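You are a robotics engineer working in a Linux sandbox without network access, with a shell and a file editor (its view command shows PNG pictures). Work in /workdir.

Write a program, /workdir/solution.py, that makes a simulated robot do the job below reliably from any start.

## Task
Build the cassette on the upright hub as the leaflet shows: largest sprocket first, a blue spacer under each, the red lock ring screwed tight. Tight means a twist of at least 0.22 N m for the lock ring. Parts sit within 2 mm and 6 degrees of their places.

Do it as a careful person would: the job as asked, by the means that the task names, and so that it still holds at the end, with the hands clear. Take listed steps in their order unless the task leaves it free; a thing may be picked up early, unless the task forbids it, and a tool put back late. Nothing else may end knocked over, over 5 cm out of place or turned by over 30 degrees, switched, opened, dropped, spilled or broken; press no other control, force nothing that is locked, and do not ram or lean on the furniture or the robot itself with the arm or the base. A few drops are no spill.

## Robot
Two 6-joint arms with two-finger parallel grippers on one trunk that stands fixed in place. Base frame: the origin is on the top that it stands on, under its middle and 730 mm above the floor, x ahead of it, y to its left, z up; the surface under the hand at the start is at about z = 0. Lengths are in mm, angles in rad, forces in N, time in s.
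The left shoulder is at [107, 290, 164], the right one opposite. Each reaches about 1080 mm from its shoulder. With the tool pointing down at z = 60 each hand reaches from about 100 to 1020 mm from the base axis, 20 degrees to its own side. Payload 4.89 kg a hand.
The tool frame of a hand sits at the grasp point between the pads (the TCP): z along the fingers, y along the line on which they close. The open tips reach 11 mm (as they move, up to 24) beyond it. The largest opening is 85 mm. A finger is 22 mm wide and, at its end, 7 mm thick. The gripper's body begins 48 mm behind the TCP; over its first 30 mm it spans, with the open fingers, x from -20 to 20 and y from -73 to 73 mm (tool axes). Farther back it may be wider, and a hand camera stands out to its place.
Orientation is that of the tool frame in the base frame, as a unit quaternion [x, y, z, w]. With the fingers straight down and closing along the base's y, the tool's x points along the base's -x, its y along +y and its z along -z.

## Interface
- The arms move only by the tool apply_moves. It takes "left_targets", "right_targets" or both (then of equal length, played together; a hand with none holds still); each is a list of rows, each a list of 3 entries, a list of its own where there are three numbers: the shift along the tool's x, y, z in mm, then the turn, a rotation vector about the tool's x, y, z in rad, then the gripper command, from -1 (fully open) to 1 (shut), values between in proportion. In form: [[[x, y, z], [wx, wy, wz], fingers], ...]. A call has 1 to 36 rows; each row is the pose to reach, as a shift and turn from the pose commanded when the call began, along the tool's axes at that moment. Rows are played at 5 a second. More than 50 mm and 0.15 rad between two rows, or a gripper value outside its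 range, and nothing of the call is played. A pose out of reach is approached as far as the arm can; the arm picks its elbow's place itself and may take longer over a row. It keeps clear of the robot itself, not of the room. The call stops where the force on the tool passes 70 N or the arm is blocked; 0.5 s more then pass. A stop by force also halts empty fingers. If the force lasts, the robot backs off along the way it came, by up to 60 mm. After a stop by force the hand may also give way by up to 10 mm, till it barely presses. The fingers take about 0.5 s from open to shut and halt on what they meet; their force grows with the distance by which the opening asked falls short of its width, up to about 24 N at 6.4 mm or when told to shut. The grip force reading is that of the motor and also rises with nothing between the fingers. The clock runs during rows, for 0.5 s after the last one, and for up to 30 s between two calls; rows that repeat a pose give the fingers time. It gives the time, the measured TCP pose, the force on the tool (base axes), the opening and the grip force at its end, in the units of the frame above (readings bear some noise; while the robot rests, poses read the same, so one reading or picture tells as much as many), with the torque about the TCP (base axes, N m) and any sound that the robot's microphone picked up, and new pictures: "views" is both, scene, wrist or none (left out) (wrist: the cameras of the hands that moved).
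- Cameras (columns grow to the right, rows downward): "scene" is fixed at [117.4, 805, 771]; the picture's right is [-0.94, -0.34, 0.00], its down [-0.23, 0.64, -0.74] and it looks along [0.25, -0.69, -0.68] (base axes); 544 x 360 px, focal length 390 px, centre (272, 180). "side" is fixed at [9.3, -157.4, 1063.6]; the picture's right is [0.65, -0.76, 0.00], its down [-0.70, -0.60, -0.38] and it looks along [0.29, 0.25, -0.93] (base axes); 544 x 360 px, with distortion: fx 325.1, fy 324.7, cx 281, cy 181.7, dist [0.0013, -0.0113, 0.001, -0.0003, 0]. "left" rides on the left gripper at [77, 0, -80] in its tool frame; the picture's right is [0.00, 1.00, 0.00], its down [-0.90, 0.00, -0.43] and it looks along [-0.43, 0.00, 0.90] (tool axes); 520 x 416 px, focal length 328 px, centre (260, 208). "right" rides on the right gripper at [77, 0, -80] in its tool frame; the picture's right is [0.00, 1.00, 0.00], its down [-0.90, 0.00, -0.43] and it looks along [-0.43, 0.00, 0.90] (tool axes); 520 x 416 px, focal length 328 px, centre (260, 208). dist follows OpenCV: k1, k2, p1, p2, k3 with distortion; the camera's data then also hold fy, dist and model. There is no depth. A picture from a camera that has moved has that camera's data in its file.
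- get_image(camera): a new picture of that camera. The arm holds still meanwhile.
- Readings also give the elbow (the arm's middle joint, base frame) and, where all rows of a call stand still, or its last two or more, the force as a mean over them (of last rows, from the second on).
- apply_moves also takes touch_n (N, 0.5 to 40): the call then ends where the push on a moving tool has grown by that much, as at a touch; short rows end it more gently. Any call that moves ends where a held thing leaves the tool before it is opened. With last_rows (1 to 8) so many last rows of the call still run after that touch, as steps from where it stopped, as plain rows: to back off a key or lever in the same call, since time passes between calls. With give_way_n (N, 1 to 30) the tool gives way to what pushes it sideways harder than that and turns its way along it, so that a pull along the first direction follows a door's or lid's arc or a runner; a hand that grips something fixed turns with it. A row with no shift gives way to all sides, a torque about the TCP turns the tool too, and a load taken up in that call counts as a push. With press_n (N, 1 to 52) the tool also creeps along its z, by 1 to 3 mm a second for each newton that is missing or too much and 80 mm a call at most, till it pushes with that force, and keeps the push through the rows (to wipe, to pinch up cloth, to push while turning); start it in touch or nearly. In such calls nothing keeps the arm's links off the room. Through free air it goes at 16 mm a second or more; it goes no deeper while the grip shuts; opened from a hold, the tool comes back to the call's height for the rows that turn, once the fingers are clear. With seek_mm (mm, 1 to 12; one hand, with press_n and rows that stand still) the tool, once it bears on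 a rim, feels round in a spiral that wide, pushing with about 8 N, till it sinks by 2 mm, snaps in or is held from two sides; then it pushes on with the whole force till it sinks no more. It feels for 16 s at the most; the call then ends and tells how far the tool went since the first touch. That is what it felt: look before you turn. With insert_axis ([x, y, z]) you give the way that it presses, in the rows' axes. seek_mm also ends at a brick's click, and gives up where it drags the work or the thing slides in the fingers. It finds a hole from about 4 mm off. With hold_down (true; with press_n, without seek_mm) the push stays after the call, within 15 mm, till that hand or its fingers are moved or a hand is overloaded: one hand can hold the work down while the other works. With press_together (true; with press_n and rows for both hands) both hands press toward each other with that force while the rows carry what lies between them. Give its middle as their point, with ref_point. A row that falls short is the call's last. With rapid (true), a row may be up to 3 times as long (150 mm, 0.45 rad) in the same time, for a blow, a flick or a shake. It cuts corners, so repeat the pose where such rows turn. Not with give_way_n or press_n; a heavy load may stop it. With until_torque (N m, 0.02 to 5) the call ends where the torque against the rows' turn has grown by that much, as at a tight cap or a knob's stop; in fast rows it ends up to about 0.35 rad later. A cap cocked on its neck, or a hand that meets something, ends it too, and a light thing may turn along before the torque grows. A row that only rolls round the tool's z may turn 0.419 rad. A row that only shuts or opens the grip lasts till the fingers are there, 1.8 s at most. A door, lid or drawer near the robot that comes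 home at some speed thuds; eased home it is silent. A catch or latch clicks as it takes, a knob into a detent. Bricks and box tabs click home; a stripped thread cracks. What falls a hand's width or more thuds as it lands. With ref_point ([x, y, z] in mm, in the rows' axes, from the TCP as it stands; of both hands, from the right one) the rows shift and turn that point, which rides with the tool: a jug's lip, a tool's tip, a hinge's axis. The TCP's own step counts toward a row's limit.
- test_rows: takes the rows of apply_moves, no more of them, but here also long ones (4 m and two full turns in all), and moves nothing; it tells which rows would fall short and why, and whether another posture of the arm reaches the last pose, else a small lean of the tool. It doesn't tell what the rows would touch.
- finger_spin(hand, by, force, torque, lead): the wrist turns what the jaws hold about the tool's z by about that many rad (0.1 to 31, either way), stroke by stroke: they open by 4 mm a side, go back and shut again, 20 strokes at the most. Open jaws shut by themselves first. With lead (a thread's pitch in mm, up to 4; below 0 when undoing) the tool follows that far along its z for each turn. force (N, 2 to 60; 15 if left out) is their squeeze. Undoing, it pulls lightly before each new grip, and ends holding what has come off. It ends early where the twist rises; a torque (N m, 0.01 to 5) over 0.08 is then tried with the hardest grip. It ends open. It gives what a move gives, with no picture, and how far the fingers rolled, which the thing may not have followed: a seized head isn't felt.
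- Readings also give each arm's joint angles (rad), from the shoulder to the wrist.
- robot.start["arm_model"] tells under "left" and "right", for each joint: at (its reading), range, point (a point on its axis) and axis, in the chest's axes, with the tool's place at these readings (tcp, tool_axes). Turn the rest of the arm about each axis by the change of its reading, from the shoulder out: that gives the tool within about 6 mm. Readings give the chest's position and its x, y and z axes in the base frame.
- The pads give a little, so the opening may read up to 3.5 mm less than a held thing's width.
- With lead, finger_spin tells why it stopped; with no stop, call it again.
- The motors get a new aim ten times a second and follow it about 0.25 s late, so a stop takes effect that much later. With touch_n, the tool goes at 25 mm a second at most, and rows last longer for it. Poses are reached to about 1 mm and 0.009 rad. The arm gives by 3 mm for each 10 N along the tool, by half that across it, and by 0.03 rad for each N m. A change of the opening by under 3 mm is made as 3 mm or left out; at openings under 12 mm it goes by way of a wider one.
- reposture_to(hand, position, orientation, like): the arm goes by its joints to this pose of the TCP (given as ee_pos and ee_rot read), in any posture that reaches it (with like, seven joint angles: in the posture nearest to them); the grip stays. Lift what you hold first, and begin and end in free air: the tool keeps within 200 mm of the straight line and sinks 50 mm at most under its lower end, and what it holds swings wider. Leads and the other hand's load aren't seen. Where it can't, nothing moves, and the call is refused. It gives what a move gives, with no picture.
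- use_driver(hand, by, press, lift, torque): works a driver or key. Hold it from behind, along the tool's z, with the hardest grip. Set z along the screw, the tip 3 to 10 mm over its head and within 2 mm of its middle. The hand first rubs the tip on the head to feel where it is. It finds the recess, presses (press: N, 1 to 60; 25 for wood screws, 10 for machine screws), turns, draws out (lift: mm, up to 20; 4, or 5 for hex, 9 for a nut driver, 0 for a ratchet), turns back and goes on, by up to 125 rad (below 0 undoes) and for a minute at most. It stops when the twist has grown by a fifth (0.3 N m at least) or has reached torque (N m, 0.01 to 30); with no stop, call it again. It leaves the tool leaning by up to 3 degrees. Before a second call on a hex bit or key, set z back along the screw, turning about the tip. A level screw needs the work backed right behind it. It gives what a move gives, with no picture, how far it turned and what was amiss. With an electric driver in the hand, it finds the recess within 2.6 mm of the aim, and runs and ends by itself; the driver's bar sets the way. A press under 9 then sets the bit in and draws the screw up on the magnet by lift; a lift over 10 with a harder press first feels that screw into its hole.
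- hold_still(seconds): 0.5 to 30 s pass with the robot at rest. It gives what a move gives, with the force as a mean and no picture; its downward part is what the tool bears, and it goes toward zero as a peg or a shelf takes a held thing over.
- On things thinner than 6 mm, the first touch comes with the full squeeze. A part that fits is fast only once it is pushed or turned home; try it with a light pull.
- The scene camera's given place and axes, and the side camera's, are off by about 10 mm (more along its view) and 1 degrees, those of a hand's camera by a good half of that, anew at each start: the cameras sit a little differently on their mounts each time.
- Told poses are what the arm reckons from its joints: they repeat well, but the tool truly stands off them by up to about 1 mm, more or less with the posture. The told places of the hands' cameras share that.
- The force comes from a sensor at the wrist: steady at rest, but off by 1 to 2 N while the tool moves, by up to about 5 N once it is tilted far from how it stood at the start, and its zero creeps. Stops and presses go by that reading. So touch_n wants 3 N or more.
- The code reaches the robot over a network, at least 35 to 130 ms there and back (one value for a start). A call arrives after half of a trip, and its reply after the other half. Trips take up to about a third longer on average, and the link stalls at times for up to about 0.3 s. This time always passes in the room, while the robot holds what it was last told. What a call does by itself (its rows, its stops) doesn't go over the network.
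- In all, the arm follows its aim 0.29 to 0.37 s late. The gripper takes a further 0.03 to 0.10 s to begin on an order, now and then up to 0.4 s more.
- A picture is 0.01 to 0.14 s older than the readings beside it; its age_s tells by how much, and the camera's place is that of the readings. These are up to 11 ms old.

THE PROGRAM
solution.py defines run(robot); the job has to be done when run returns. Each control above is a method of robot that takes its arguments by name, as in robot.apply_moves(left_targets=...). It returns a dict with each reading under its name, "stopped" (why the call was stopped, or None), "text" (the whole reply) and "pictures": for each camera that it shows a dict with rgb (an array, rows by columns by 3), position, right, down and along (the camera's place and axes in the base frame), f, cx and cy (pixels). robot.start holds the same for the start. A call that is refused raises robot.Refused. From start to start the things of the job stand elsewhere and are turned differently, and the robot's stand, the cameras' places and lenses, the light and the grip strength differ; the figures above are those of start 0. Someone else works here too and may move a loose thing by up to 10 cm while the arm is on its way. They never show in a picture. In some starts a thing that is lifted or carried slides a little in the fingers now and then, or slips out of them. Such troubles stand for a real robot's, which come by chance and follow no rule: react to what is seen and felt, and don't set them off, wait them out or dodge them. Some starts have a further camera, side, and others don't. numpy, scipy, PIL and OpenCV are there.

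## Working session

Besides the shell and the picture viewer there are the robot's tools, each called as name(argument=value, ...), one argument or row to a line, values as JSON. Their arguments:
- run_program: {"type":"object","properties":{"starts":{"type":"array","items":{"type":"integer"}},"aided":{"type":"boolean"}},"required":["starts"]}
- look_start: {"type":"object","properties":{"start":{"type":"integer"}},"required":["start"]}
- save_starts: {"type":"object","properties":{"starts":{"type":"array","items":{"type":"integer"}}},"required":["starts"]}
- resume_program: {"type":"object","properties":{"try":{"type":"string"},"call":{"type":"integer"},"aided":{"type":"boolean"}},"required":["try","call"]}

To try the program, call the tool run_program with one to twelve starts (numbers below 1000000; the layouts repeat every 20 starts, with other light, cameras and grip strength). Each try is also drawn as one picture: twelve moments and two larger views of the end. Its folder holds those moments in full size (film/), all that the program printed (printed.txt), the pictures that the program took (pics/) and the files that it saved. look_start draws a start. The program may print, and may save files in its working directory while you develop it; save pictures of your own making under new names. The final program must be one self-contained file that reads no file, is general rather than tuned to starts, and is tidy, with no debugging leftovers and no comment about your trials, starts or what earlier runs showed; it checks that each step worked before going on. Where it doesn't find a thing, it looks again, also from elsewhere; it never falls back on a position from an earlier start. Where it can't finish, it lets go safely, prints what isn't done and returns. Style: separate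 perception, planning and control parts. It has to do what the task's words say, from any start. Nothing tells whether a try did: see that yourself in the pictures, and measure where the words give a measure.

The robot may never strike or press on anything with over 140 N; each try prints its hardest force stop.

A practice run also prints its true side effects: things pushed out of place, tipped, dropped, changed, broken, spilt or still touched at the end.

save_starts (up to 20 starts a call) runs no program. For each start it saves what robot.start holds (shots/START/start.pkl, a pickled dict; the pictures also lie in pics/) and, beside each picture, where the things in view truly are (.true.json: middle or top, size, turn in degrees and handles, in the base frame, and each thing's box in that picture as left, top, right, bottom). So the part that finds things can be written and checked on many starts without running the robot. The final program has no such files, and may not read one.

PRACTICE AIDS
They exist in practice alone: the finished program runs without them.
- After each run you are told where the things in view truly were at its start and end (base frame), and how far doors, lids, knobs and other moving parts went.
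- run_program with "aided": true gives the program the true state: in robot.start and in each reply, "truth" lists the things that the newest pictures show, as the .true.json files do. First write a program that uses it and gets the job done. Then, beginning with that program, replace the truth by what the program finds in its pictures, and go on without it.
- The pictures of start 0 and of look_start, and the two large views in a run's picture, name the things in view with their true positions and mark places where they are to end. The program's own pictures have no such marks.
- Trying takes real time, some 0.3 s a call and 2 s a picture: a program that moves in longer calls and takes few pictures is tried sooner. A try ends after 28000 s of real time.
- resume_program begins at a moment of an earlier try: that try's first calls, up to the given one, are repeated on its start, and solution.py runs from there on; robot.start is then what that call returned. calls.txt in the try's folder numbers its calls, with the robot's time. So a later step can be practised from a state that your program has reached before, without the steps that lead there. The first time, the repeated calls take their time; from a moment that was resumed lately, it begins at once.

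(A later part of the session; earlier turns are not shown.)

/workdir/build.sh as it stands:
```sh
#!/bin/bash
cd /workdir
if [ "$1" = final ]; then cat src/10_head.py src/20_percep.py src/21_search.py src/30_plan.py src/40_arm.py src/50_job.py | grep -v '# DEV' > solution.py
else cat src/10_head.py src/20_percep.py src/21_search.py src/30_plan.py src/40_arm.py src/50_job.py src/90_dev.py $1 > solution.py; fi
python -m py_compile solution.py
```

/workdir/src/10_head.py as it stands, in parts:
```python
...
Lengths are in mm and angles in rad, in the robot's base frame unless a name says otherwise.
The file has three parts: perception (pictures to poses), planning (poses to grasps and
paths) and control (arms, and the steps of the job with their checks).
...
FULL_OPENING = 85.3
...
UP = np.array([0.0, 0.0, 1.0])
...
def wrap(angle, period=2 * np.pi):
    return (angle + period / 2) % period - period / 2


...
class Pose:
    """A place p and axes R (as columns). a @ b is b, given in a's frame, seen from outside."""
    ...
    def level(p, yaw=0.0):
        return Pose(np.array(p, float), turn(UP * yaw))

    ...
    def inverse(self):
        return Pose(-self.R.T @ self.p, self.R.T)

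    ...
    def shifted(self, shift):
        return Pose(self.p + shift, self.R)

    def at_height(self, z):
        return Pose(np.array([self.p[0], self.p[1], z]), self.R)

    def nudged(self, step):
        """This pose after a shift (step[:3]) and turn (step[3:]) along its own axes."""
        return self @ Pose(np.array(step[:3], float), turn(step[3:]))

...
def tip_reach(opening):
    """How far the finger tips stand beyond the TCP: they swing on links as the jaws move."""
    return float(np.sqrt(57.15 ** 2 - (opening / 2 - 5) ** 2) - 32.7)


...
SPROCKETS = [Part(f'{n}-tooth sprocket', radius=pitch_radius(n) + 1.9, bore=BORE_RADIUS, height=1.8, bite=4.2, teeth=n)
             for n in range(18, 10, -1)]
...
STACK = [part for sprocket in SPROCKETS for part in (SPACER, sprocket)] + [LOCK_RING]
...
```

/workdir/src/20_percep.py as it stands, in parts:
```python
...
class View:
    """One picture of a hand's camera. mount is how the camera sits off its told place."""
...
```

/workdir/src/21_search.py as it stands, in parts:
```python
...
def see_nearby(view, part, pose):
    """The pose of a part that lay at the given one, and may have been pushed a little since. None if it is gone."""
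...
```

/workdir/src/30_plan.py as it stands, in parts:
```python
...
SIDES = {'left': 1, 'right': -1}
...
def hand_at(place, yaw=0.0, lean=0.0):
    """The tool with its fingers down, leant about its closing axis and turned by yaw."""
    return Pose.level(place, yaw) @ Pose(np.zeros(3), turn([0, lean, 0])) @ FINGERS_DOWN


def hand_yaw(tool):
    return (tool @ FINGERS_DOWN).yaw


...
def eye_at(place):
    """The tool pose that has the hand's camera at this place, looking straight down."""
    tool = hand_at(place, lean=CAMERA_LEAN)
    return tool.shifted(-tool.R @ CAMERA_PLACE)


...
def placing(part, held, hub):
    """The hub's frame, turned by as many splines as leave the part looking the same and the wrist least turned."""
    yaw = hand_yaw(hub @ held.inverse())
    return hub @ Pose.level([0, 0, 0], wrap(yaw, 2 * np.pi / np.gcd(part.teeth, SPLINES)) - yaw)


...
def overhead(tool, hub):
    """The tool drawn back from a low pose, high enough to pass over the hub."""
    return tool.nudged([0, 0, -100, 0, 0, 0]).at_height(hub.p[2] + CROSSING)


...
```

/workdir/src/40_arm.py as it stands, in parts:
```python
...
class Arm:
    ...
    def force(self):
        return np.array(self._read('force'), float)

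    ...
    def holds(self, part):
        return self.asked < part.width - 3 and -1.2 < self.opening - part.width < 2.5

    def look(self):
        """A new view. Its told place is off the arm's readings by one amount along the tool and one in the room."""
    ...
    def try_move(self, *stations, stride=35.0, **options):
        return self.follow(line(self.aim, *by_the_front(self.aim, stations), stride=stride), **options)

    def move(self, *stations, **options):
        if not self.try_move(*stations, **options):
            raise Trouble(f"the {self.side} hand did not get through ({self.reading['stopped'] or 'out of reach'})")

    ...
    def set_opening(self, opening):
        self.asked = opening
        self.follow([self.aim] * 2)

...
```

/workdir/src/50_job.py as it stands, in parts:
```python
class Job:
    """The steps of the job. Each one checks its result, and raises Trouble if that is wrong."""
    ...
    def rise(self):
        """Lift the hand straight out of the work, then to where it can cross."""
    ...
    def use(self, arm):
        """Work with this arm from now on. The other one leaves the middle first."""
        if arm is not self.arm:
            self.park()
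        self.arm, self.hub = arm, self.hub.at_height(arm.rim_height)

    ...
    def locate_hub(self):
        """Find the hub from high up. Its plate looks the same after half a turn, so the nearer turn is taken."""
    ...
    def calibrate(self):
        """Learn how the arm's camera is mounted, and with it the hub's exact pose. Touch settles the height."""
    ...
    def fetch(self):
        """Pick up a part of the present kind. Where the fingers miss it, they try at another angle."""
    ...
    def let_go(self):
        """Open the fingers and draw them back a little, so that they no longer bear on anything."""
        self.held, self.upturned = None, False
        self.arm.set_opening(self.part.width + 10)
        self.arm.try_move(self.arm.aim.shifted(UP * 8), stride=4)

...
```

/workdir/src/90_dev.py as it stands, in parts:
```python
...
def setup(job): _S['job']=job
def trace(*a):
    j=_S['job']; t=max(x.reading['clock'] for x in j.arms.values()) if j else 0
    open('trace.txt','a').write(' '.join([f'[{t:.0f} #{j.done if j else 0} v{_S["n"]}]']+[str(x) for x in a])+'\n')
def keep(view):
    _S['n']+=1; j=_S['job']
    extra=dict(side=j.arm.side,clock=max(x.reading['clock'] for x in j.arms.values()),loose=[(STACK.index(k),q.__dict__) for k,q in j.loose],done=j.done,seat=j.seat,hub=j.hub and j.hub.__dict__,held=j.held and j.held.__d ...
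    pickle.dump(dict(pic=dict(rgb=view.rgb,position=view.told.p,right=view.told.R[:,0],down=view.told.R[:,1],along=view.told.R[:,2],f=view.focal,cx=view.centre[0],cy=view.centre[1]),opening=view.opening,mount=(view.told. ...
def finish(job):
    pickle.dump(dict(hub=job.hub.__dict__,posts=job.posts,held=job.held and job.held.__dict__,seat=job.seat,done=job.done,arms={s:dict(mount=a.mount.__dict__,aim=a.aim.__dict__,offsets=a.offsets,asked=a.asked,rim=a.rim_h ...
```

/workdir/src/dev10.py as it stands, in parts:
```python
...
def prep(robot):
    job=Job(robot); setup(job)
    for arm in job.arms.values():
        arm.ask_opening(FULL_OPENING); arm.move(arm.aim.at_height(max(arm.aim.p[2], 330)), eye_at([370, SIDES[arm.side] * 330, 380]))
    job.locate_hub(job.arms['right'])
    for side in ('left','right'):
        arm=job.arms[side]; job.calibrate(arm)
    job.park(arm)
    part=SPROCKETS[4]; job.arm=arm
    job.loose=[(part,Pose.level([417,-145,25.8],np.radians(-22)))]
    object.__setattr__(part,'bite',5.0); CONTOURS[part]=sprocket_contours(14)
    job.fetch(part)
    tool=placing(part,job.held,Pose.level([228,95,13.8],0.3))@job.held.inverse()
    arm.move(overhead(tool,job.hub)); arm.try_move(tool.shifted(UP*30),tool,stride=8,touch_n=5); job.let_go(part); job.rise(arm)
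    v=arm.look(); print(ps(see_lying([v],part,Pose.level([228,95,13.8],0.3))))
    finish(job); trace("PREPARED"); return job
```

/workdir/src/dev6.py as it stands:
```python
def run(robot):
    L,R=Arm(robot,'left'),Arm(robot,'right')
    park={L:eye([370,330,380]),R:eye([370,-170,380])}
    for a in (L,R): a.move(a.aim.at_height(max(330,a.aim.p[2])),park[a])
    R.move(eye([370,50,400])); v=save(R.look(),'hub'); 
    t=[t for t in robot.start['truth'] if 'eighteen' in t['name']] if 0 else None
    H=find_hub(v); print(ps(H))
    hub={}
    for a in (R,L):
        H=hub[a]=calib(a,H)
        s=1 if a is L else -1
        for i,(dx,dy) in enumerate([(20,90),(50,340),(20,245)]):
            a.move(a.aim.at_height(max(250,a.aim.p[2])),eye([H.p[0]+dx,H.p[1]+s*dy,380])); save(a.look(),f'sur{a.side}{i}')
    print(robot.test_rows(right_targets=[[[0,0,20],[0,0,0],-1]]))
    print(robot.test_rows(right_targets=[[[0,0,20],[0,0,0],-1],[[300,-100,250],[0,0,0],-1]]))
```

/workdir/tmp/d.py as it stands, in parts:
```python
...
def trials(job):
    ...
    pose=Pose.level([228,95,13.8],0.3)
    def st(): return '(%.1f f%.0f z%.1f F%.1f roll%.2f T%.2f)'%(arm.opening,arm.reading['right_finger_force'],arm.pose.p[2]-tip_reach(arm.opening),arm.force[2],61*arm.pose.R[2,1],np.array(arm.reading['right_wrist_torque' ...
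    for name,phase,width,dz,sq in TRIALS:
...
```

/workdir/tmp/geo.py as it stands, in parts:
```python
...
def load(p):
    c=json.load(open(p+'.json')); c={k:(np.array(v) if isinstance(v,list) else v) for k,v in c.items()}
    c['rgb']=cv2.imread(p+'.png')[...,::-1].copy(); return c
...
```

```bash
cd /workdir; for r in runs/030* runs/033*; do echo "== $r"; cut -c1-200 $r/printed.txt | head -45; done; cat src/dev13.py src/dev16.py
```

```text
== runs/030_start5
[227.9, 95.4, 13.6] y17.1 t[0.0, 0.0]
gap 1.5 [227.5, 95.4, 13.8] y17.1 t[0.0, 0.0] no False 0.4 1.0 [(65.5, 0.0, 13.8, 0.4), (62.4, 0.1, 13.0, 0.3), (60.7, 7.0, 12.8, 0.1), (59.3, 0.0, 15.1, -0.3)]
gap 2.5 [227.2, 95.0, 13.8] y15.3 t[0.0, 0.0] LIFTED True 1.0 0.13 [(65.5, 0.1, 13.4, 0.2), (61.7, 0.0, 12.5, 0.5), (60.7, 17.0, 12.7, 3.0), (60.7, 16.8, 23.9, -0.7)]
gap 4 [227.4, 94.9, 13.8] y15.5 t[0.0, 0.0] LIFTED True 1.0 0.17 [(66.5, 0.0, 14.0, 0.3), (60.7, 1.4, 12.6, 0.6), (60.7, 16.3, 12.9, 2.6), (60.7, 16.5, 23.8, -0.9)]
tooth 1.5 [228.0, 94.9, 13.8] y15.4 t[0.0, 0.0] no True 0.2 1.0 [(68.4, 0.1, 14.4, 0.2), (64.3, 0.1, 13.1, 0.1), (61.7, 0.5, 12.8, 1.3), (61.2, 0.1, 23.5, -0.5)]
tooth 2.5 [227.6, 94.8, 13.8] y15.6 t[0.0, 0.0] no True 0.17 1.0 [(67.7, 0.1, 13.7, 0.1), (63.6, 0.2, 12.7, 1.0), (60.7, 1.1, 12.8, 2.1), (60.5, 0.0, 23.6, -0.3)]
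tooth 4 [227.6, 94.7, 13.8] y15.6 t[0.0, 0.0] no False 0.28 0.98 [(67.7, 0.0, 13.9, 0.0), (62.4, 0.2, 12.7, 1.4), (58.1, 5.2, 14.2, 8.2), (59.5, 0.0, 18.5, -0.4)]
tooth 7 [227.6, 93.6, 13.8] y15.8 t[0.0, 0.0] no True 0.19 0.26 [(67.7, 0.0, 14.3, -0.1), (60.5, 7.5, 14.1, 13.7), (55.7, 2.6, 13.7, 6.5), (54.7, 0.0, 21.4, -0.4)]
== runs/033_start5
70 3.6 -1.4 [228.  96.] no (64.3 f0 z12.5 F2.8 roll-0.13 T-0.03) (59.5 f4 z13.4 F8.1 roll-0.37 T0.26) (55.9 f7 z14.1 F11.1 roll-0.24 T0.33)
58 3.6 -1.4 [228.  92.] LIFTED (64.3 f0 z12.7 F1.5 roll0.05 T0.07) (60.7 f1 z12.8 F5.0 roll-0.09 T0.09) (60.7 f17 z13.1 F5.6 roll-0.09 T0.02)
102 3.6 -1.4 [228.  92.] no (64.3 f1 z12.6 F1.8 roll-0.03 T0.09) (60.7 f2 z12.7 F3.4 roll-0.15 T0.08) (55.9 f3 z14.3 F9.3 roll-0.18 T0.09)
90 3.6 -1.4 [228.  92.] LIFTED (64.1 f1 z12.7 F3.5 roll0.00 T0.16) (60.7 f6 z12.7 F5.1 roll-0.14 T0.02) (60.7 f16 z12.9 F6.0 roll-0.14 T0.00)
77 3.6 -1.4 [228.  93.] LIFTED (64.3 f0 z12.4 F2.5 roll-0.12 T-0.09) (60.7 f6 z12.6 F5.5 roll-0.12 T0.05) (60.7 f18 z12.8 F5.4 roll-0.13 T0.07)
64 3.6 -1.4 [228.  92.] no (64.8 f0 z12.7 F3.0 roll0.12 T0.09) (59.5 f4 z13.3 F8.0 roll-0.36 T0.25) (55.9 f8 z13.9 F10.4 roll0.01 T0.29)
70 3.6 -3.5 [228.  90.] no (60.7 f5 z12.5 F10.9 roll0.00 T0.10) (60.5 f4 z12.6 F9.8 roll-0.12 T0.11) (57.6 f1 z13.5 F4.3 roll-1.22 T0.12)
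58 3.6 -3.5 [228.  88.] LIFTED (64.8 f1 z12.6 F5.0 roll-0.23 T0.02) (60.7 f1 z12.6 F1.0 roll-0.10 T-0.02) (60.7 f16 z12.9 F-0.2 roll-0.10 T-0.01)
102 3.6 -3.5 [228.  87.] no (64.8 f1 z12.7 F7.1 roll-0.12 T0.14) (60.5 f5 z12.7 F11.0 roll-0.12 T0.07) (56.4 f6 z14.2 F15.8 roll-0.06 T0.16)
90 3.6 -3.5 [228.  88.] LIFTED (64.3 f1 z12.6 F7.5 roll-0.12 T0.16) (60.7 f6 z12.5 F10.3 roll-0.14 T0.05) (60.7 f17 z12.7 F8.9 roll-0.14 T0.06)
77 3.6 -3.5 [228.  87.] LIFTED (64.8 f2 z12.6 F6.7 roll-0.12 T0.12) (60.7 f4 z12.6 F8.1 roll-0.13 T0.08) (60.7 f15 z12.8 F8.9 roll-0.13 T0.05)
64 3.6 -3.5 [228.  87.] no (64.8 f1 z12.5 F5.5 roll0.00 T0.14) (59.5 f5 z12.9 F10.2 roll-0.48 T0.29) (57.6 f1 z13.6 F6.0 roll-0.73 T0.19)
70 3.6 -6 [227.  85.] no (67.7 f4 z12.6 F13.2 roll-0.36 T0.28) (60.5 f8 z12.5 F16.9 roll-0.12 T0.20) (57.6 f1 z13.6 F3.7 roll-0.37 T0.17)
58 3.6 -6 [227.  83.] LIFTED (66.7 f5 z12.5 F14.1 roll-0.10 T0.15) (60.7 f9 z12.6 F1.6 roll0.02 T0.02) (60.7 f17 z12.8 F0.2 roll0.02 T-0.02)
102 3.6 -6 [227.  82.] no (63.1 f7 z12.4 F15.0 roll-0.15 T0.11) (59.5 f7 z12.6 F18.2 roll-0.15 T0.11) (58.3 f1 z13.4 F6.0 roll-0.89 T0.23)
90 3.6 -6 [228.  80.] LIFTED (62.4 f9 z12.7 F18.3 roll-0.14 T0.34) (60.7 f11 z12.7 F1.4 roll-0.15 T0.01) (60.7 f17 z12.8 F0.4 roll-0.15 T-0.01)
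77 3.6 -6 [228.  80.] LIFTED (63.6 f6 z12.5 F13.1 roll-0.12 T0.21) (60.7 f14 z12.6 F16.2 roll-0.00 T0.13) (60.7 f16 z12.7 F18.2 roll-0.13 T0.08)
64 3.6 -6 [228.  79.] no (64.8 f3 z12.6 F12.0 roll-0.24 T0.18) (58.8 f4 z13.8 F4.5 roll-0.36 T0.13) (57.1 f0 z14.2 F2.0 roll-0.36 T0.03)
_line_up=Job.line_up
def _dropping(self):
    if _S['drops']>0:
        _S['drops']-=1; arm=self.arm; rng=_S['rng']
        goal=self.carrying(36).shifted(55*heading(hand_yaw(self.carrying(0))))
        poses=line(arm.aim,goal,stride=35.0)[:36]; rows=arm._rows(poses); k=rng.integers(0,len(poses))
        for r in rows[f'{arm.side}_targets'][k:k+4]: r[2]=float(np.clip(1-2*(self.part.width+10)/FULL_OPENING,-1,1))
        arm.reading=arm.robot.apply_moves(**rows,views='none'); arm.aim=arm.pose
        trace('DROP',self.part.name,np.round(poses[k].p),arm.opening)
        arm.follow([arm.aim]*3)
    _line_up(self)
Job.line_up=_dropping
_put=Job.put_on
def _build(self):
    self.prepare()
    for k in range(6):
        _S['drops']=1; _put(self); trace('PLACED',self.done)
    self.done=len(STACK)-1
    def stop(self): raise KeyError
    Job.start_thread=stop; _S['drops']=2
    try: _put(self)
    except KeyError: trace('RING OK')
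Job.build=_build
_run=run
def run(robot):
    _S['rng']=np.random.default_rng(int(abs(robot.start['right_ee_pos'][0]*1000+robot.start['left_ee_pos'][1]*10)))
    _run(robot)
_line_up=Job.line_up
def _dropping(self):
    rng=_S['rng']
    if self.done in _S['drops']:
        mode=_S['drops'].pop(self.done); arm=self.arm; a=rng.uniform(0,2*np.pi)
        if mode=='top':
            arm.move(self.carrying(36),self.carrying(rng.uniform(10,25)).shifted(rng.uniform(3,9)*heading(a)))
        else:
            a=rng.choice([-1,1])*np.pi/2+rng.uniform(-.8,.8); d=self.part.radius+rng.uniform(24,34)
            arm.move(self.carrying(36),self.carrying(30).shifted(d*heading(a)))
        trace('DROP',mode,self.part.name,np.round((arm.pose@self.held).p))
        asked=arm.asked; arm.set_opening(self.part.width+10); arm.move(arm.aim.shifted(UP*25)); arm.set_opening(asked)
    _line_up(self)
Job.line_up=_dropping
def _build(self):
    self.prepare()
    for k in range(6): self.put_on(); trace('PLACED',self.done)
Job.build=_build
_run=run
def run(robot):
    _S['rng']=np.random.default_rng(int(abs(robot.start['right_ee_pos'][0]*1000+robot.start['left_ee_pos'][1]*10)))
    _S['drops']={k:_S['rng'].choice(['top','foot','foot']) for k in range(1,6)}
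    _run(robot)
```

```bash
cd /workdir; python - <<'E'
import pickle,glob
for s in (0,1,3,5,7,9):
    try:
        d=pickle.load(open(f'shots/{s}/start.pkl','rb')); print(s,d['right_ee_pos'],d['left_ee_pos'])
    except Exception as e: print(s,e)
E
cat src/st30.py | cut -c1-200; grep -n "apply_moves" runs/045_start370012/calls.txt | sed -n 430,436p | cut -c1-250; ls runs/045_start370012/pics | sed -n 100,130p | tr '\n' ' '
```

```text
0 [573.6, -158.8, 340.9] [577.4, 465.3, 273.8]
1 [555.9, -76.1, 324.4] [510.0, 421.4, 300.4]
3 [547.8, -120.3, 325.0] [505.2, 317.8, 372.9]
5 [553.8, -88.0, 272.8] [620.1, 473.8, 316.2]
7 [541.5, -146.9, 333.1] [583.1, 372.8, 306.2]
9 [460.8, -114.6, 381.6] [514.2, 419.2, 311.1]
def restore(robot):
    job=Job(robot); setup(job)
    job.hub=Pose(np.array([334.956, 93.939, 133.369]),Rotation.from_rotvec([-0.0, -0.0, -1.58028]).as_matrix()); job.held=None; job.seat=-37.0; job.done=0
    a=job.arms['left']; a.rim_height=132.47; a.mount=Pose(np.array([-0.809, -1.714, 1.035]),Rotation.from_rotvec([-0.00238, 0.00913, -0.01119]).as_matrix()); a.offsets=[np.array([-0.543, -0.649, 0.986
    a=job.arms['right']; a.rim_height=133.37; a.mount=Pose(np.array([4.076, 3.937, -0.958]),Rotation.from_rotvec([-0.00328, -0.00178, 0.00433]).as_matrix()); a.offsets=[np.array([0.78, 1.963, -0.667])
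    return job
def cam_tool(place,target,roll_up):
    al=np.array(target,float)-place; al/=np.linalg.norm(al); dn=-np.array(roll_up,float); dn-=al*(dn@al); dn/=np.linalg.norm(dn)
    return Pose(np.array(place,float),np.stack([np.cross(dn,al),dn,al],1))@View.camera_in_tool().inverse()
def truth(r,names=('eleven','lock')):
    return [(t['name'][:6],t['centre'],t['yaw'],t['tilt'],t.get('foot_top_z')) for t in (r.get('truth') or []) if t['name'].startswith(names)]
def short(text): return [l for l in text.split('\n') if not l.startswith(('left','right','chest','clock','stops so','truth'))]

773:773 1165.2 s apply_moves
774:774 1166.5 s apply_moves
775:775 1167.6 s apply_moves
776:776 1168.9 s apply_moves
777:777 1170.1 s apply_moves
780:780 1172.8 s apply_moves
781:781 1173.9 s apply_moves
1149_right.png 1152_right.json 1152_right.png 1157_left.json 1157_left.png 1160_left.json 1160_left.png 1163_left.json 1163_left.png 1167_right.json 1167_right.png 1170_right.json 1170_right.png 1173_right.json 1173_right.png 1176_right.json 1176_right.png 1179_right.json 1179_right.png 1182_right.json 1182_right.png 1186_left.json 1186_left.png 1189_left.json 1189_left.png 1192_left.json 1192_left.png 1195_left.json 1195_left.png 1198_left.json 1198_left.png 
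```

```bash
cd /workdir; cat > src/dev17.py <<'E'
def truth(job,part):
    names={11:'eleven',12:'twelve',13:'thirteen',14:'fourteen',15:'fifteen',16:'sixteen',17:'seventeen',18:'eighteen'}
    r=job.arm.robot.get_image(camera='right'); v=View(r['pictures']['right'],job.arm.opening,job.arm.mount); keep(v)
    return [(t['centre'],t['yaw'],t['tilt']) for t in (r.get('truth') or []) if t['name'].startswith(names[part.teeth])]
def prep(robot):
    job=Job(robot); setup(job)
    teeth,place,yaw={573:(11,(315,-40),29),555:(14,(417,-145),-22),547:(18,(417,-40),-90)}[int(robot.start['right_ee_pos'][0])]
    part=SPROCKETS[18-teeth]
    for arm in job.arms.values():
        arm.asked=FULL_OPENING; arm.move(arm.aim.at_height(max(arm.aim.p[2], 330)), eye_at([370, SIDES[arm.side] * 330, 380]))
    job.locate_hub(); job.use(job.arms['right']); job.calibrate(); arm=job.arm
    job.done=STACK.index(part); job.loose=[(part,Pose.level([*place,25.8],np.radians(yaw)))]
    job.fetch()
    tool=placing(part,job.held,Pose.level([225,95,13.8],0.3))@job.held.inverse()
    arm.move(overhead(tool,job.hub)); arm.try_move(tool.shifted(UP*30),tool,stride=8,touch_n=5); pose=Pose.level([225,95,13.8],(tool@job.held).yaw); job.let_go(); job.rise()
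    finish(job); trace("PREPARED"); return job,part,pose
def measure(job,part,pose):
    arm=job.arm; arm.asked=FULL_OPENING
    arm.move(arm.aim.at_height(110),hand_at([*pose.p[:2],110],hand_yaw(arm.aim))); v0=arm.look()
    p=see_nearby(v0,part,pose)
    return p and Pose.level([*p.p[:2],13.8],p.yaw)
def run(robot):
    job,part,pose=prep(robot); arm=job.arm
    def st(): return '(%.1f f%.0f z%.1f F%.1f)'%(arm.opening,arm.reading['right_finger_force'],arm.pose.p[2]-tip_reach(arm.opening),arm.force[2])
    for mode,yaw,steps in TRIALS:
        pose=measure(job,part,pose)
        if pose is None: print('lost'); return
        yaw=np.radians(yaw)
        if mode=='in':
            arm.asked=0; tool=hand_at([*pose.p[:2],11+tip_reach(5)],yaw); back=0
        else:
            w=part.radius-12.1; arm.asked=back=w+8
            tool=hand_at([*pose.p[:2],11+tip_reach(w)],yaw).nudged([0,12.1+w/2,0,0,0,0]); steps=[w-s for s in steps]
        arm.move(tool.shifted(UP*30)); arm.try_move(tool.shifted(UP*8),tool,stride=3); log=[st()]
        for s in steps: arm.set_opening(s); log.append(st())
        ok=arm.try_move(tool.shifted(UP*4.5),tool.shifted(UP*20),stride=3); log.append(st())
        print(mode,round(np.degrees(yaw)),'rel',round(np.degrees(wrap(yaw-pose.yaw,np.pi))),np.round(steps,1),ok,truth(job,part),*log,flush=True)
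        arm.try_move(tool.shifted(UP*2),stride=4); arm.set_opening(back); arm.try_move(tool.shifted(UP*30),stride=8)
TRIALS=[('in',0,[8,12,16,20]),('in',13,[13]),('in',26,[17]),('in',-13,[25]),('in',-26,[40]),('an',0,[0.3,3.6]),('an',13,[0.3,3.6]),('an',26,[2]),('an',-13,[7])]
E
./build.sh src/dev17.py
```

```text
(no output)
```

run_program(
  starts=[0,1,3],
  aided=true,
)

```text
start 0: the program ran to its end; ended at 198 s after 136 calls; force stops 1, the hardest at 70 N; side effects: none; picture: runs/046_start0/film.png
truly, at the start (base frame, mm): cassette spacer middle [220.0, 235.0, 26.0], turned -90.0 degrees; eighteen tooth sprocket middle [417.0, -40.0, 25.0], turned -90.0 degrees; cassette spacer middle [220.0, 325.0, 26.0], turned -90.0 degrees; seventeen tooth sprocket middle [213.0, -145.0, 25.0], turned -73.0 degrees; cassette spacer middle [220.0, 415.0, 26.0], turned -90.0 degrees; sixteen tooth sprocket middle [417.0, -250.0, 25.0], turned -56.0 degrees; cassette spacer middle [315.0, 235.0, 26.0], turned -90.0 degrees; fifteen tooth sprocket middle [315.0, -145.0, 25.0], turned -39.0 degrees; cassette spacer middle [315.0, 325.0, 26.0], turned -90.0 degrees; fourteen tooth sprocket middle [417.0, -145.0, 25.0], turned -22.0 degrees; cassette spacer middle [315.0, 415.0, 26.0], turned -90.0 degrees; thirteen tooth sprocket middle [213.0, -40.0, 25.0], turned -5.0 degrees; cassette spacer middle [410.0, 235.0, 26.0], turned -90.0 degrees; twelve tooth sprocket middle [315.0, -250.0, 25.0], turned 12.0 degrees; cassette spacer middle [410.0, 325.0, 26.0], turned -90.0 degrees; eleven tooth sprocket middle [315.0, -40.0, 25.0], turned 29.0 degrees
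truly, at the end (base frame, mm): cassette spacer middle [220.0, 235.0, 26.0], turned -90.0 degrees; eighteen tooth sprocket middle [417.0, -40.0, 25.0], turned -90.0 degrees; cassette spacer middle [220.0, 325.0, 26.0], turned -90.0 degrees; seventeen tooth sprocket middle [213.0, -145.0, 25.0], turned -73.0 degrees; cassette spacer middle [220.0, 415.0, 26.0], turned -90.0 degrees; sixteen tooth sprocket middle [417.0, -250.0, 25.0], turned -56.0 degrees; cassette spacer middle [315.0, 235.0, 26.0], turned -90.0 degrees; fifteen tooth sprocket middle [315.0, -145.0, 25.0], turned -39.0 degrees; cassette spacer middle [315.0, 325.0, 26.0], turned -90.0 degrees; fourteen tooth sprocket middle [417.0, -145.0, 25.0], turned -22.0 degrees; cassette spacer middle [315.0, 415.0, 26.0], turned -90.0 degrees; thirteen tooth sprocket middle [213.0, -40.0, 25.0], turned -5.0 degrees; cassette spacer middle [410.0, 235.0, 26.0], turned -90.0 degrees; twelve tooth sprocket middle [315.0, -250.0, 25.0], turned 12.0 degrees; cassette spacer middle [410.0, 325.0, 26.0], turned -90.0 degrees; eleven tooth sprocket middle [228.0, 91.0, 13.0], turned 20.0 degrees
in 0 rel -17 [ 8 12 16 20] True [([225.0, 95.0, 13.0], 16.0, 0)] (0.0 f20 z11.3 F0.3) (7.5 f0 z11.5 F1.4) (11.6 f0 z11.5 F3.0) (15.3 f0 z12.6 F5.6) (19.0 f0 z13.2 F3.6) (19.7 f0 z30.8 F0.0)
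in 13 rel -3 [13] True [([225.0, 95.0, 13.0], 16.0, 0)] (0.0 f13 z11.4 F1.1) (12.9 f0 z11.9 F2.8) (12.9 f0 z30.6 F-0.1)
in 26 rel 10 [17] True [([225.0, 96.0, 13.0], 16.0, 0)] (0.0 f19 z11.2 F0.7) (16.3 f0 z12.8 F3.8) (16.7 f0 z30.9 F-0.8)
in -13 rel -29 [25] True [([225.0, 97.0, 13.0], 16.0, 0)] (0.0 f19 z11.3 F-0.1) (24.8 f0 z13.4 F5.4) (24.8 f0 z31.5 F0.0)
in -26 rel -42 [40] True [([225.0, 95.0, 13.0], 16.0, 0)] (0.0 f18 z11.3 F1.2) (40.1 f0 z13.5 F1.2) (40.1 f0 z32.8 F-0.4)
an 0 rel -16 [12.   8.7] True [([225.0, 94.0, 13.0], 16.0, 0)] (20.4 f0 z11.7 F0.8) (12.9 f1 z11.7 F2.8) (7.5 f0 z13.1 F4.9) (7.5 f0 z30.7 F-0.1)
an 13 rel -3 [12.   8.7] True [([225.0, 93.0, 13.0], 16.0, 0)] (20.4 f0 z11.5 F2.4) (12.9 f1 z11.5 F3.3) (8.2 f0 z13.0 F5.1) (8.2 f0 z30.6 F-0.1)
an 26 rel 10 [10.3] True [([225.0, 93.0, 13.0], 16.0, 0)] (20.4 f0 z11.5 F0.9) (10.5 f0 z13.3 F2.8) (10.5 f0 z30.3 F0.0)
an -13 rel -29 [5.3] True [([228.0, 92.0, 13.0], 20.0, 0)] (20.1 f1 z11.4 F2.1) (5.4 f1 z13.1 F7.7) (5.4 f0 z30.4 F-0.2)

start 1: the program ran to its end; ended at 197 s after 136 calls; force stops 1, the hardest at 70 N; side effects: none; picture: runs/046_start1/film.png
truly, at the start (base frame, mm): cassette spacer middle [220.0, 235.0, 26.0], turned -90.0 degrees; eighteen tooth sprocket middle [417.0, -40.0, 25.0], turned -90.0 degrees; cassette spacer middle [220.0, 325.0, 26.0], turned -90.0 degrees; seventeen tooth sprocket middle [213.0, -145.0, 25.0], turned -73.0 degrees; cassette spacer middle [220.0, 415.0, 26.0], turned -90.0 degrees; sixteen tooth sprocket middle [417.0, -250.0, 25.0], turned -56.0 degrees; cassette spacer middle [315.0, 235.0, 26.0], turned -90.0 degrees; fifteen tooth sprocket middle [315.0, -145.0, 25.0], turned -39.0 degrees; cassette spacer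 middle [315.0, 325.0, 26.0], turned -90.0 degrees; fourteen tooth sprocket middle [417.0, -145.0, 25.0], turned -22.0 degrees; cassette spacer middle [315.0, 415.0, 26.0], turned -90.0 degrees; thirteen tooth sprocket middle [213.0, -40.0, 25.0], turned -5.0 degrees; cassette spacer middle [410.0, 235.0, 26.0], turned -90.0 degrees; twelve tooth sprocket middle [315.0, -250.0, 25.0], turned 12.0 degrees; cassette spacer middle [410.0, 325.0, 26.0], turned -90.0 degrees; eleven tooth sprocket middle [315.0, -40.0, 25.0], turned 29.0 degrees
truly, at the end (base frame, mm): cassette spacer middle [220.0, 235.0, 26.0], turned -90.0 degrees; eighteen tooth sprocket middle [417.0, -40.0, 25.0], turned -90.0 degrees; cassette spacer middle [220.0, 325.0, 26.0], turned -90.0 degrees; seventeen tooth sprocket middle [213.0, -145.0, 25.0], turned -73.0 degrees; cassette spacer middle [220.0, 415.0, 26.0], turned -90.0 degrees; sixteen tooth sprocket middle [417.0, -250.0, 25.0], turned -56.0 degrees; cassette spacer middle [315.0, 235.0, 26.0], turned -90.0 degrees; fifteen tooth sprocket middle [315.0, -145.0, 25.0], turned -39.0 degrees; cassette spacer middle [315.0, 325.0, 26.0], turned -90.0 degrees; fourteen tooth sprocket middle [225.0, 90.0, 13.0], turned 17.0 degrees; cassette spacer middle [315.0, 415.0, 26.0], turned -90.0 degrees; thirteen tooth sprocket middle [213.0, -40.0, 25.0], turned -5.0 degrees; cassette spacer middle [410.0, 235.0, 26.0], turned -90.0 degrees; twelve tooth sprocket middle [315.0, -250.0, 25.0], turned 12.0 degrees; cassette spacer middle [410.0, 325.0, 26.0], turned -90.0 degrees; eleven tooth sprocket middle [315.0, -40.0, 25.0], turned 29.0 degrees
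in 0 rel -17 [ 8 12 16 20] True [([225.0, 95.0, 13.0], 17.0, 0)] (0.0 f23 z11.3 F0.4) (8.0 f0 z11.3 F1.1) (11.6 f0 z11.5 F1.2) (15.6 f0 z13.0 F4.5) (19.6 f0 z13.2 F6.0) (19.6 f0 z30.7 F0.1)
in 13 rel -4 [13] True [([225.0, 97.0, 13.0], 17.0, 0)] (0.0 f22 z11.4 F1.1) (12.8 f0 z11.7 F2.5) (12.8 f0 z31.0 F0.1)
in 26 rel 9 [17] True [([225.0, 97.0, 13.0], 17.0, 0)] (0.0 f19 z11.2 F0.9) (16.8 f0 z12.8 F5.1) (16.8 f0 z30.7 F-0.4)
in -13 rel -30 [25] True [([225.0, 96.0, 13.0], 18.0, 0)] (0.0 f22 z11.6 F1.0) (17.2 f0 z13.0 F4.2) (25.2 f0 z30.6 F-0.5)
in -26 rel -44 [40] True [([225.0, 95.0, 13.0], 17.0, 0)] (0.0 f23 z11.0 F2.1) (40.0 f0 z13.2 F5.0) (40.0 f0 z32.2 F0.5)
an 0 rel -17 [18.  14.7] True [([224.0, 93.0, 13.0], 17.0, 0)] (26.8 f0 z11.5 F2.1) (17.6 f0 z11.4 F3.1) (14.8 f0 z12.7 F5.9) (14.8 f0 z30.3 F0.5)
an 13 rel -4 [18.  14.7] True [([224.0, 91.0, 13.0], 17.0, 0)] (26.8 f0 z11.3 F1.4) (18.0 f1 z11.2 F3.4) (14.4 f0 z12.5 F7.0) (14.4 f0 z30.0 F-0.4)
an 26 rel 9 [16.3] True [([225.0, 90.0, 13.0], 17.0, 0)] (26.0 f0 z11.1 F2.3) (16.4 f1 z12.0 F6.4) (16.0 f0 z30.0 F-0.4)
an -13 rel -29 [11.3] True [([225.0, 90.0, 13.0], 17.0, 0)] (26.0 f0 z11.3 F1.7) (11.2 f1 z13.0 F6.8) (10.8 f0 z30.3 F-0.5)

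start 3: the program ran to its end; ended at 190 s after 136 calls; force stops 0; side effects: none; picture: runs/046_start3/film.png
truly, at the start (base frame, mm): cassette spacer middle [220.0, 235.0, 26.0], turned -90.0 degrees; eighteen tooth sprocket middle [417.0, -40.0, 25.0], turned -90.0 degrees; cassette spacer middle [220.0, 325.0, 26.0], turned -90.0 degrees; seventeen tooth sprocket middle [213.0, -145.0, 25.0], turned -73.0 degrees; cassette spacer middle [220.0, 415.0, 26.0], turned -90.0 degrees; sixteen tooth sprocket middle [417.0, -250.0, 25.0], turned -56.0 degrees; cassette spacer middle [315.0, 235.0, 26.0], turned -90.0 degrees; fifteen tooth sprocket middle [315.0, -145.0, 25.0], turned -39.0 degrees; cassette spacer middle [315.0, 325.0, 26.0], turned -90.0 degrees; fourteen tooth sprocket middle [417.0, -145.0, 25.0], turned -22.0 degrees; cassette spacer middle [315.0, 415.0, 26.0], turned -90.0 degrees; thirteen tooth sprocket middle [213.0, -40.0, 25.0], turned -5.0 degrees; cassette spacer middle [410.0, 235.0, 26.0], turned -90.0 degrees; twelve tooth sprocket middle [315.0, -250.0, 25.0], turned 12.0 degrees; cassette spacer middle [410.0, 325.0, 26.0], turned -90.0 degrees; eleven tooth sprocket middle [315.0, -40.0, 25.0], turned 29.0 degrees
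truly, at the end (base frame, mm): cassette spacer middle [220.0, 235.0, 26.0], turned -90.0 degrees; eighteen tooth sprocket middle [228.0, 104.0, 13.0], turned -103.0 degrees; cassette spacer middle [220.0, 325.0, 26.0], turned -90.0 degrees; seventeen tooth sprocket middle [213.0, -145.0, 25.0], turned -73.0 degrees; cassette spacer middle [220.0, 415.0, 26.0], turned -90.0 degrees; sixteen tooth sprocket middle [417.0, -250.0, 25.0], turned -56.0 degrees; cassette spacer middle [315.0, 235.0, 26.0], turned -90.0 degrees; fifteen tooth sprocket middle [315.0, -145.0, 25.0], turned -39.0 degrees; cassette spacer middle [315.0, 325.0, 26.0], turned -90.0 degrees; fourteen tooth sprocket middle [417.0, -145.0, 25.0], turned -22.0 degrees; cassette spacer middle [315.0, 415.0, 26.0], turned -90.0 degrees; thirteen tooth sprocket middle [213.0, -40.0, 25.0], turned -5.0 degrees; cassette spacer middle [410.0, 235.0, 26.0], turned -90.0 degrees; twelve tooth sprocket middle [315.0, -250.0, 25.0], turned 12.0 degrees; cassette spacer middle [410.0, 325.0, 26.0], turned -90.0 degrees; eleven tooth sprocket middle [315.0, -40.0, 25.0], turned 29.0 degrees
in 0 rel -57 [ 8 12 16 20] True [([225.0, 95.0, 13.0], -103.0, 0)] (0.0 f28 z11.8 F2.2) (7.6 f0 z11.9 F4.5) (12.0 f0 z12.0 F1.2) (15.5 f0 z13.5 F4.1) (19.5 f0 z13.8 F-0.2) (19.9 f0 z28.2 F-0.8)
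in 13 rel 76 [13] True [([225.0, 95.0, 13.0], -103.0, 0)] (0.0 f30 z11.8 F2.7) (12.8 f0 z12.0 F3.9) (12.8 f0 z30.9 F-0.4)
in 26 rel 29 [17] True [([225.0, 97.0, 13.0], -102.0, 0)] (0.0 f29 z11.9 F2.7) (16.8 f0 z13.1 F6.3) (16.8 f0 z30.5 F-0.6)
in -13 rel 49 [25] True [([225.0, 97.0, 13.0], -103.0, 0)] (0.0 f30 z11.9 F3.2) (24.8 f0 z13.5 F7.3) (24.8 f0 z31.1 F-0.7)
in -26 rel -84 [40] True [([227.0, 104.0, 13.0], -102.0, 0)] (0.0 f27 z11.7 F1.9) (39.9 f0 z13.7 F5.2) (39.9 f0 z32.5 F-0.6)
an 0 rel 62 [26.1 22.8] True [([227.0, 105.0, 13.0], -103.0, 0)] (34.0 f0 z12.3 F1.5) (26.5 f1 z11.9 F2.9) (22.5 f0 z13.2 F6.2) (22.5 f0 z30.8 F0.0)
an 13 rel -44 [26.1 22.8] True [([228.0, 104.0, 13.0], -103.0, 0)] (34.4 f0 z12.2 F2.1) (26.5 f1 z12.0 F3.4) (22.9 f1 z13.1 F6.6) (22.9 f0 z31.1 F-0.8)
an 26 rel 89 [24.4] True [([228.0, 103.0, 13.0], -103.0, 0)] (34.9 f0 z12.2 F2.1) (24.8 f1 z12.9 F4.9) (24.8 f0 z30.9 F-1.2)
an -13 rel 10 [19.4] True [([228.0, 104.0, 13.0], -103.0, 0)] (34.9 f0 z12.2 F0.9) (18.9 f1 z13.7 F7.1) (18.9 f0 z30.1 F-0.4)
```

```bash
cd /workdir; grep -h stop runs/046_start[01]/trace.txt | cut -c1-220; for r in runs/031* runs/032* runs/034*; do echo "== $r"; cut -c1-150 $r/printed.txt | head -24; done; grep -n "^TRIALS" runs/03[1-4]*/solution.py | cut -c1-250
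```

```text
[56 #15 v8] stop right [224.2, 95.2, 33.2] y41.8 t[-0.3, -0.2] [0.2 0.3 0.2] stopped in row 21 (right hand): the force on the tool changed by as much as was asked; the commanded pose now lies on the row's line, as far al
[176 #15 v23] stop right [216.3, 110.7, 37.7] y25.7 t[-0.1, -0.0] [-0.5  0.2  2.8] stopped in row 2 (right hand): the force on the tool passed its limit at 70 N (the readings are from after the stop); the commanded pose 
[57 #9 v8] stop right [224.3, 95.0, 30.3] y81.4 t[0.1, -0.2] [0.4 0.3 0.8] stopped in row 22 (right hand): the force on the tool changed by as much as was asked; the commanded pose now lies on the row's line, as far alon
[116 #9 v15] stop right [224.4, 97.3, 37.3] y-13.0 t[0.1, 0.2] [0.3 1.8 4.2] stopped in row 1 (right hand): the force on the tool passed its limit at 70 N (the readings are from after the stop); the commanded pose is now
== runs/031_start5
50 3 0 [228.  96.] LIFTED [(60.7, 17.3, 12.9, 2.9), (60.7, 16.8, 24.2, -0.5)]
54 3 0 [228.  95.] no [(58.3, 1.4, 13.6, 5.3), (57.6, 0.1, 23.2, -0.5)]
58 3 0 [228.  97.] LIFTED [(60.7, 16.7, 12.8, 2.8), (60.7, 17.3, 23.9, -1.0)]
62 3 0 [228.  97.] no [(58.1, 0.1, 14.4, -0.5), (58.1, 0.0, 24.2, 0.1)]
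66 3 0 [227.  94.] no [(58.3, 0.5, 14.1, 4.2), (58.3, 0.0, 24.5, -0.4)]
70 3 0 [227.  94.] no [(58.8, 1.7, 14.0, 3.3), (58.3, 0.0, 23.9, -0.5)]
74 3 0 [227.  94.] no [(58.1, 1.8, 14.3, 4.2), (57.6, 0.0, 23.8, -0.4)]
78 3 0 [227.  94.] no [(59.5, 15.3, 13.6, 3.0), (57.6, 0.0, 14.3, 0.1)]
82 3 0 [227.  99.] no [(58.3, 1.2, 14.1, 5.3), (58.1, 0.1, 24.1, -0.9)]
86 3 0 [227. 102.] no [(58.8, 1.0, 14.1, 4.6), (58.3, 0.0, 23.7, -0.4)]
90 3 0 [228. 100.] LIFTED [(60.7, 17.4, 12.8, 0.4), (60.7, 17.2, 24.0, -0.9)]
94 3 0 [228. 100.] no [(58.3, 0.1, 14.2, 5.4), (58.3, 0.0, 23.4, -0.8)]
98 3 0 [227. 102.] no [(55.7, 5.2, 14.1, 6.7), (58.1, 0.0, 18.0, -0.2)]
102 3 0 [227. 104.] no [(58.1, 0.1, 14.3, 5.0), (57.6, 0.0, 23.8, -0.5)]
106 3 0 [227. 104.] no [(58.1, 0.6, 14.0, 5.3), (57.6, 0.0, 24.0, -0.5)]
110 3 0 [227. 104.] no [(58.3, 0.8, 13.9, 5.7), (58.1, 0.0, 23.9, -0.5)]
== runs/032_start5
50 3.6 0 [228.  96.] LIFTED [(64.3, 0.0, 13.0, 0.0), (60.7, 1.0, 12.5, 1.3), (60.7, 14.8, 12.9, 4.1)]
54 3.6 -0.7 [227.  95.] no [(64.3, 0.0, 12.6, 1.4), (60.7, 1.5, 12.5, 2.1), (56.9, 5.7, 13.8, 8.6)]
58 3.6 -1.4 [228.  97.] LIFTED [(63.6, 0.1, 12.5, 2.6), (60.7, 6.9, 12.7, 5.0), (60.7, 16.3, 12.8, 6.3)]
62 3.6 0 [228.  97.] no [(64.3, 0.0, 13.0, 0.4), (60.7, 0.6, 12.5, 2.4), (56.9, 6.4, 14.2, 8.2)]
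66 3.6 -0.7 [228.  95.] no [(64.1, 0.1, 12.8, 0.8), (61.2, 0.7, 12.6, 2.2), (55.9, 3.1, 14.0, 9.0)]
70 3.6 -1.4 [228.  95.] no [(64.1, 0.5, 12.8, 2.7), (61.2, 1.8, 12.5, 4.9), (57.6, 0.3, 13.9, 2.1)]
74 3.6 0 [228.  87.] no [(64.3, 0.0, 13.3, -0.2), (60.7, 0.6, 12.7, 2.0), (54.0, 3.4, 14.2, 9.1)]
78 3.6 -0.7 [228.  85.] LIFTED [(64.1, 0.0, 12.8, 0.3), (61.2, 0.3, 12.4, 1.6), (60.7, 16.4, 12.7, 3.8)]
82 3.6 -1.4 [228.  85.] no [(64.3, 0.0, 12.5, 1.0), (60.7, 1.8, 12.5, 4.6), (57.1, 6.5, 13.6, 9.4)]
86 3.6 0 [228.  88.] no [(63.6, 0.0, 13.4, 0.1), (60.7, 0.1, 12.8, 0.3), (57.6, 2.2, 13.9, 6.9)]
90 3.6 -0.7 [228.  87.] LIFTED [(64.1, 0.1, 12.7, 1.6), (60.7, 1.7, 12.6, 2.4), (60.7, 16.4, 12.9, 3.1)]
94 3.6 -1.4 [228.  87.] no [(64.3, 0.2, 12.7, 1.3), (59.5, 3.9, 12.8, 5.8), (59.3, 5.0, 13.5, 5.9)]
98 3.6 0 [228.  91.] no [(64.1, 0.0, 13.2, 0.2), (60.5, 0.4, 13.0, 2.1), (55.9, 4.6, 14.0, 7.3)]
102 3.6 -0.7 [228.  93.] no [(64.1, 0.2, 13.0, 0.7), (61.2, 0.4, 12.8, 2.0), (57.1, 0.1, 14.0, 3.8)]
106 3.6 -1.4 [228.  93.] no [(64.3, 0.6, 12.8, 1.6), (60.7, 2.2, 12.7, 5.3), (55.9, 3.3, 14.3, 9.6)]
110 3.6 0 [228.  93.] no [(64.1, 0.1, 13.6, 0.0), (60.5, 0.6, 13.3, 2.2), (54.5, 2.4, 14.2, 8.0)]
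114 3.6 -0.7 [228.  93.] no [(63.6, 0.0, 13.1, 0.1), (60.7, 0.3, 12.7, 1.3), (57.1, 1.3, 14.0, 6.1)]
118 3.6 -1.4 [228.  93.] no [(64.1, 0.1, 12.7, 0.7), (61.2, 0.2, 12.5, 2.1), (57.1, 0.1, 13.8, 2.0)]
== runs/034_start5
(5, 0) 70 [228.  96.] 17 no (59.5 f3 z12.6 F6.2 roll-0.25 T0.13) (56.4 f8 z13.9 F9.8 roll-0.49 T0.26)
(5, 0) 102 [227.  92.] 17 no (60.7 f2 z12.6 F5.0 roll-0.12 T0.13) (55.7 f4 z14.2 F11.1 roll-0.18 T0.08)
(5, 0) 64 [228.  92.] 17 no (60.7 f1 z12.6 F5.1 roll-0.11 T0.05) (57.1 f7 z14.1 F9.8 roll-0.35 T0.28)
(-5, 0) 70 [227.  91.] 17 no (61.2 f1 z12.5 F4.7 roll-0.12 T0.10) (57.6 f0 z14.3 F-0.2 roll-0.37 T0.01)
(-5, 0) 102 [228.  85.] 16 no (58.1 f2 z14.0 F9.3 roll-0.44 T0.24) (58.1 f2 z14.0 F9.2 roll-0.44 T0.25)
(-5, 0) 64 [228.  85.] 16 no (61.2 f2 z12.6 F5.1 roll0.01 T0.21) (57.1 f0 z14.2 F2.4 roll-0.50 T0.10)
(8, 0) 70 [227.  77.] 17 no (61.2 f2 z12.7 F5.6 roll0.00 T0.26) (55.7 f5 z14.0 F12.6 roll-0.23 T0.23)
(8, 0) 102 [227.  76.] 16 no (59.3 f3 z13.8 F10.9 roll0.06 T0.25) (54.7 f2 z14.2 F3.6 roll-0.26 T0.03)
(8, 0) 64 [227.  76.] 16 no (60.0 f4 z12.7 F8.6 roll-0.22 T0.14) (57.6 f2 z13.6 F4.4 roll-1.09 T0.18)
(-8, 0) 70 [227.  74.] 16 no (59.3 f3 z13.3 F6.1 roll-0.37 T0.16) (55.7 f6 z13.8 F9.4 roll-0.24 T0.29)
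(-8, 0) 102 [227.  71.] 15 no (60.7 f1 z12.9 F5.8 roll-0.18 T0.22) (55.2 f4 z14.1 F10.8 roll-0.09 T0.15)
(-8, 0) 64 [227.  70.] 15 no (60.7 f2 z12.5 F4.8 roll-0.13 T0.06) (56.9 f7 z13.9 F8.6 roll-0.36 T0.25)
(0, 0.03) 70 [226.  68.] 15 no (59.5 f3 z12.9 F6.2 roll-0.32 T0.25) (55.9 f7 z13.7 F8.9 roll-0.55 T0.28)
(0, 0.03) 102 [225.  64.] 15 no (57.1 f3 z14.1 F8.2 roll-0.25 T0.13) (57.1 f3 z14.1 F8.3 roll-0.25 T0.11)
(0, 0.03) 64 [225.  64.] 15 no (61.2 f2 z12.7 F5.2 roll-0.06 T0.08) (57.6 f0 z14.1 F1.8 roll-0.53 T0.05)
(0, -0.03) 70 [222.  60.] 21 no (59.3 f5 z13.7 F9.1 roll0.11 T0.32) (57.6 f0 z14.5 F0.1 roll-0.26 T-0.03)
(0, -0.03) 102 [222.  58.] 20 no (61.2 f1 z12.9 F4.7 roll0.12 T0.10) (54.7 f4 z14.4 F12.3 roll-0.18 T0.07)
(0, -0.03) 64 [223.  58.] 20 no (61.2 f1 z12.7 F5.1 roll-0.17 T0.02) (57.1 f0 z13.9 F1.9 roll-0.78 T0.08)
runs/031_start5/solution.py:1188:TRIALS=[('',a,60.9,0,3) for a in range(50,111,4)]
runs/032_start5/solution.py:1188:TRIALS=[('',a,60.9,(0,-.7,-1.4)[k%3],3.6) for k,a in enumerate(range(50,121,4))]
runs/033_start5/solution.py:1188:TRIALS=[('',a,60.9,dz,3.6) for dz in (-1.4,-3.5,-6) for a in (70,58,102,90,77,64)]
runs/034_start5/solution.py:1188:TRIALS=[(v,a,60.9,-1.4,3.6) for v in ((5,0),(-5,0),(8,0),(-8,0),(0,.03),(0,-.03)) for a in (70,102,64)]
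```

```bash
cd /workdir
python - <<'E'
s=open('/workdir/src/dev17.py').read()
head=s[:s.index('def run(robot)')].replace("{573:(11,(315,-40),29),555:(14,(417,-145),-22),547:(18,(417,-40),-90)}","{573:(11,(315,-40),29),555:(16,(417,-250),-56),547:(18,(417,-40),-90),553:(13,(213,-40),-5)}")
open('/workdir/src/dev18.py','w').write(head+'''def run(robot):
    job,part,pose=prep(robot); arm=job.arm; w=part.width
    def st(): return '(%.1f f%.0f z%.1f F%.1f)'%(arm.opening,arm.reading['right_finger_force'],arm.pose.p[2]-tip_reach(arm.opening),arm.force[2])
    out=open('sweep.txt','w'); wins=''
    def again(pose):
        arm.asked=min(w+14,85); arm.move(arm.aim.at_height(70)); p=see_nearby(arm.look(),part,pose)
        return p and Pose.level([*p.p[:2],13.8],p.yaw)
    pose=measure(job,part,pose); base=round(wrap(-pose.yaw-0.6)/(np.pi/part.teeth))*np.pi/part.teeth
    for k in range(26):
        rel=base+np.radians(2.5*k); yaw=wrap(pose.yaw+rel,np.pi)
        tool=hand_at([*pose.p[:2],11+tip_reach(w)],yaw)
        arm.asked=w+6.5; arm.move(tool.shifted(UP*20)); arm.try_move(tool.shifted(UP*8),tool,stride=4,touch_n=5); log=[st()]
        arm.set_opening(w-0.3); log.append(st()); arm.set_opening(w-3.8); log.append(st()); good=arm.holds(part)
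        if good:
            ok=arm.try_move(tool.shifted(UP*4.5),tool.shifted(UP*15),stride=5) and arm.try_move(tool.shifted(UP*100),tool.shifted(UP*10),stride=30); log.append(st())
            good='HELD' if ok and arm.holds(part) else 'slipped'
            arm.try_move(tool.shifted(UP*2),stride=4,touch_n=5)
        else: arm.try_move(arm.pose.shifted(UP*4))
        print(round(np.degrees(rel)+90,1),round(np.degrees(pose.yaw)),np.round(pose.p[:2]),good,*log,file=out,flush=True); wins+={'HELD':'H','slipped':'s',False:'.'}[good]
        arm.set_opening(min(w+10,85)); p=again(pose) or measure(job,part,pose)
        if p is None: print('lost'); return
        pose=p
    print(part.name,wins)
    for shift in ([0,25,0],[-15,-20,0],[15,0,0]):
        shift=np.array(shift,float); pose=measure(job,part,pose); way=shift/np.linalg.norm(shift)
        tool=hand_at([*pose.p[:2],12+tip_reach(0)]); arm.asked=0
        arm.move(tool.shifted(UP*30)); arm.try_move(tool.shifted(UP*8),tool.shifted(UP*-2),stride=2,touch_n=4); a=st()
        ok=arm.try_move(arm.pose.shifted(shift+way*4),stride=4,touch_n=9); b=st(); arm.try_move(arm.aim.shifted(UP*20))
        p=measure(job,part,pose.shifted(shift)); print('tow',shift,ok,p and np.round(p.p-pose.p,1),a,b); pose=p or pose
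''')
E
./build.sh src/dev18.py
```

```text
(no output)
```

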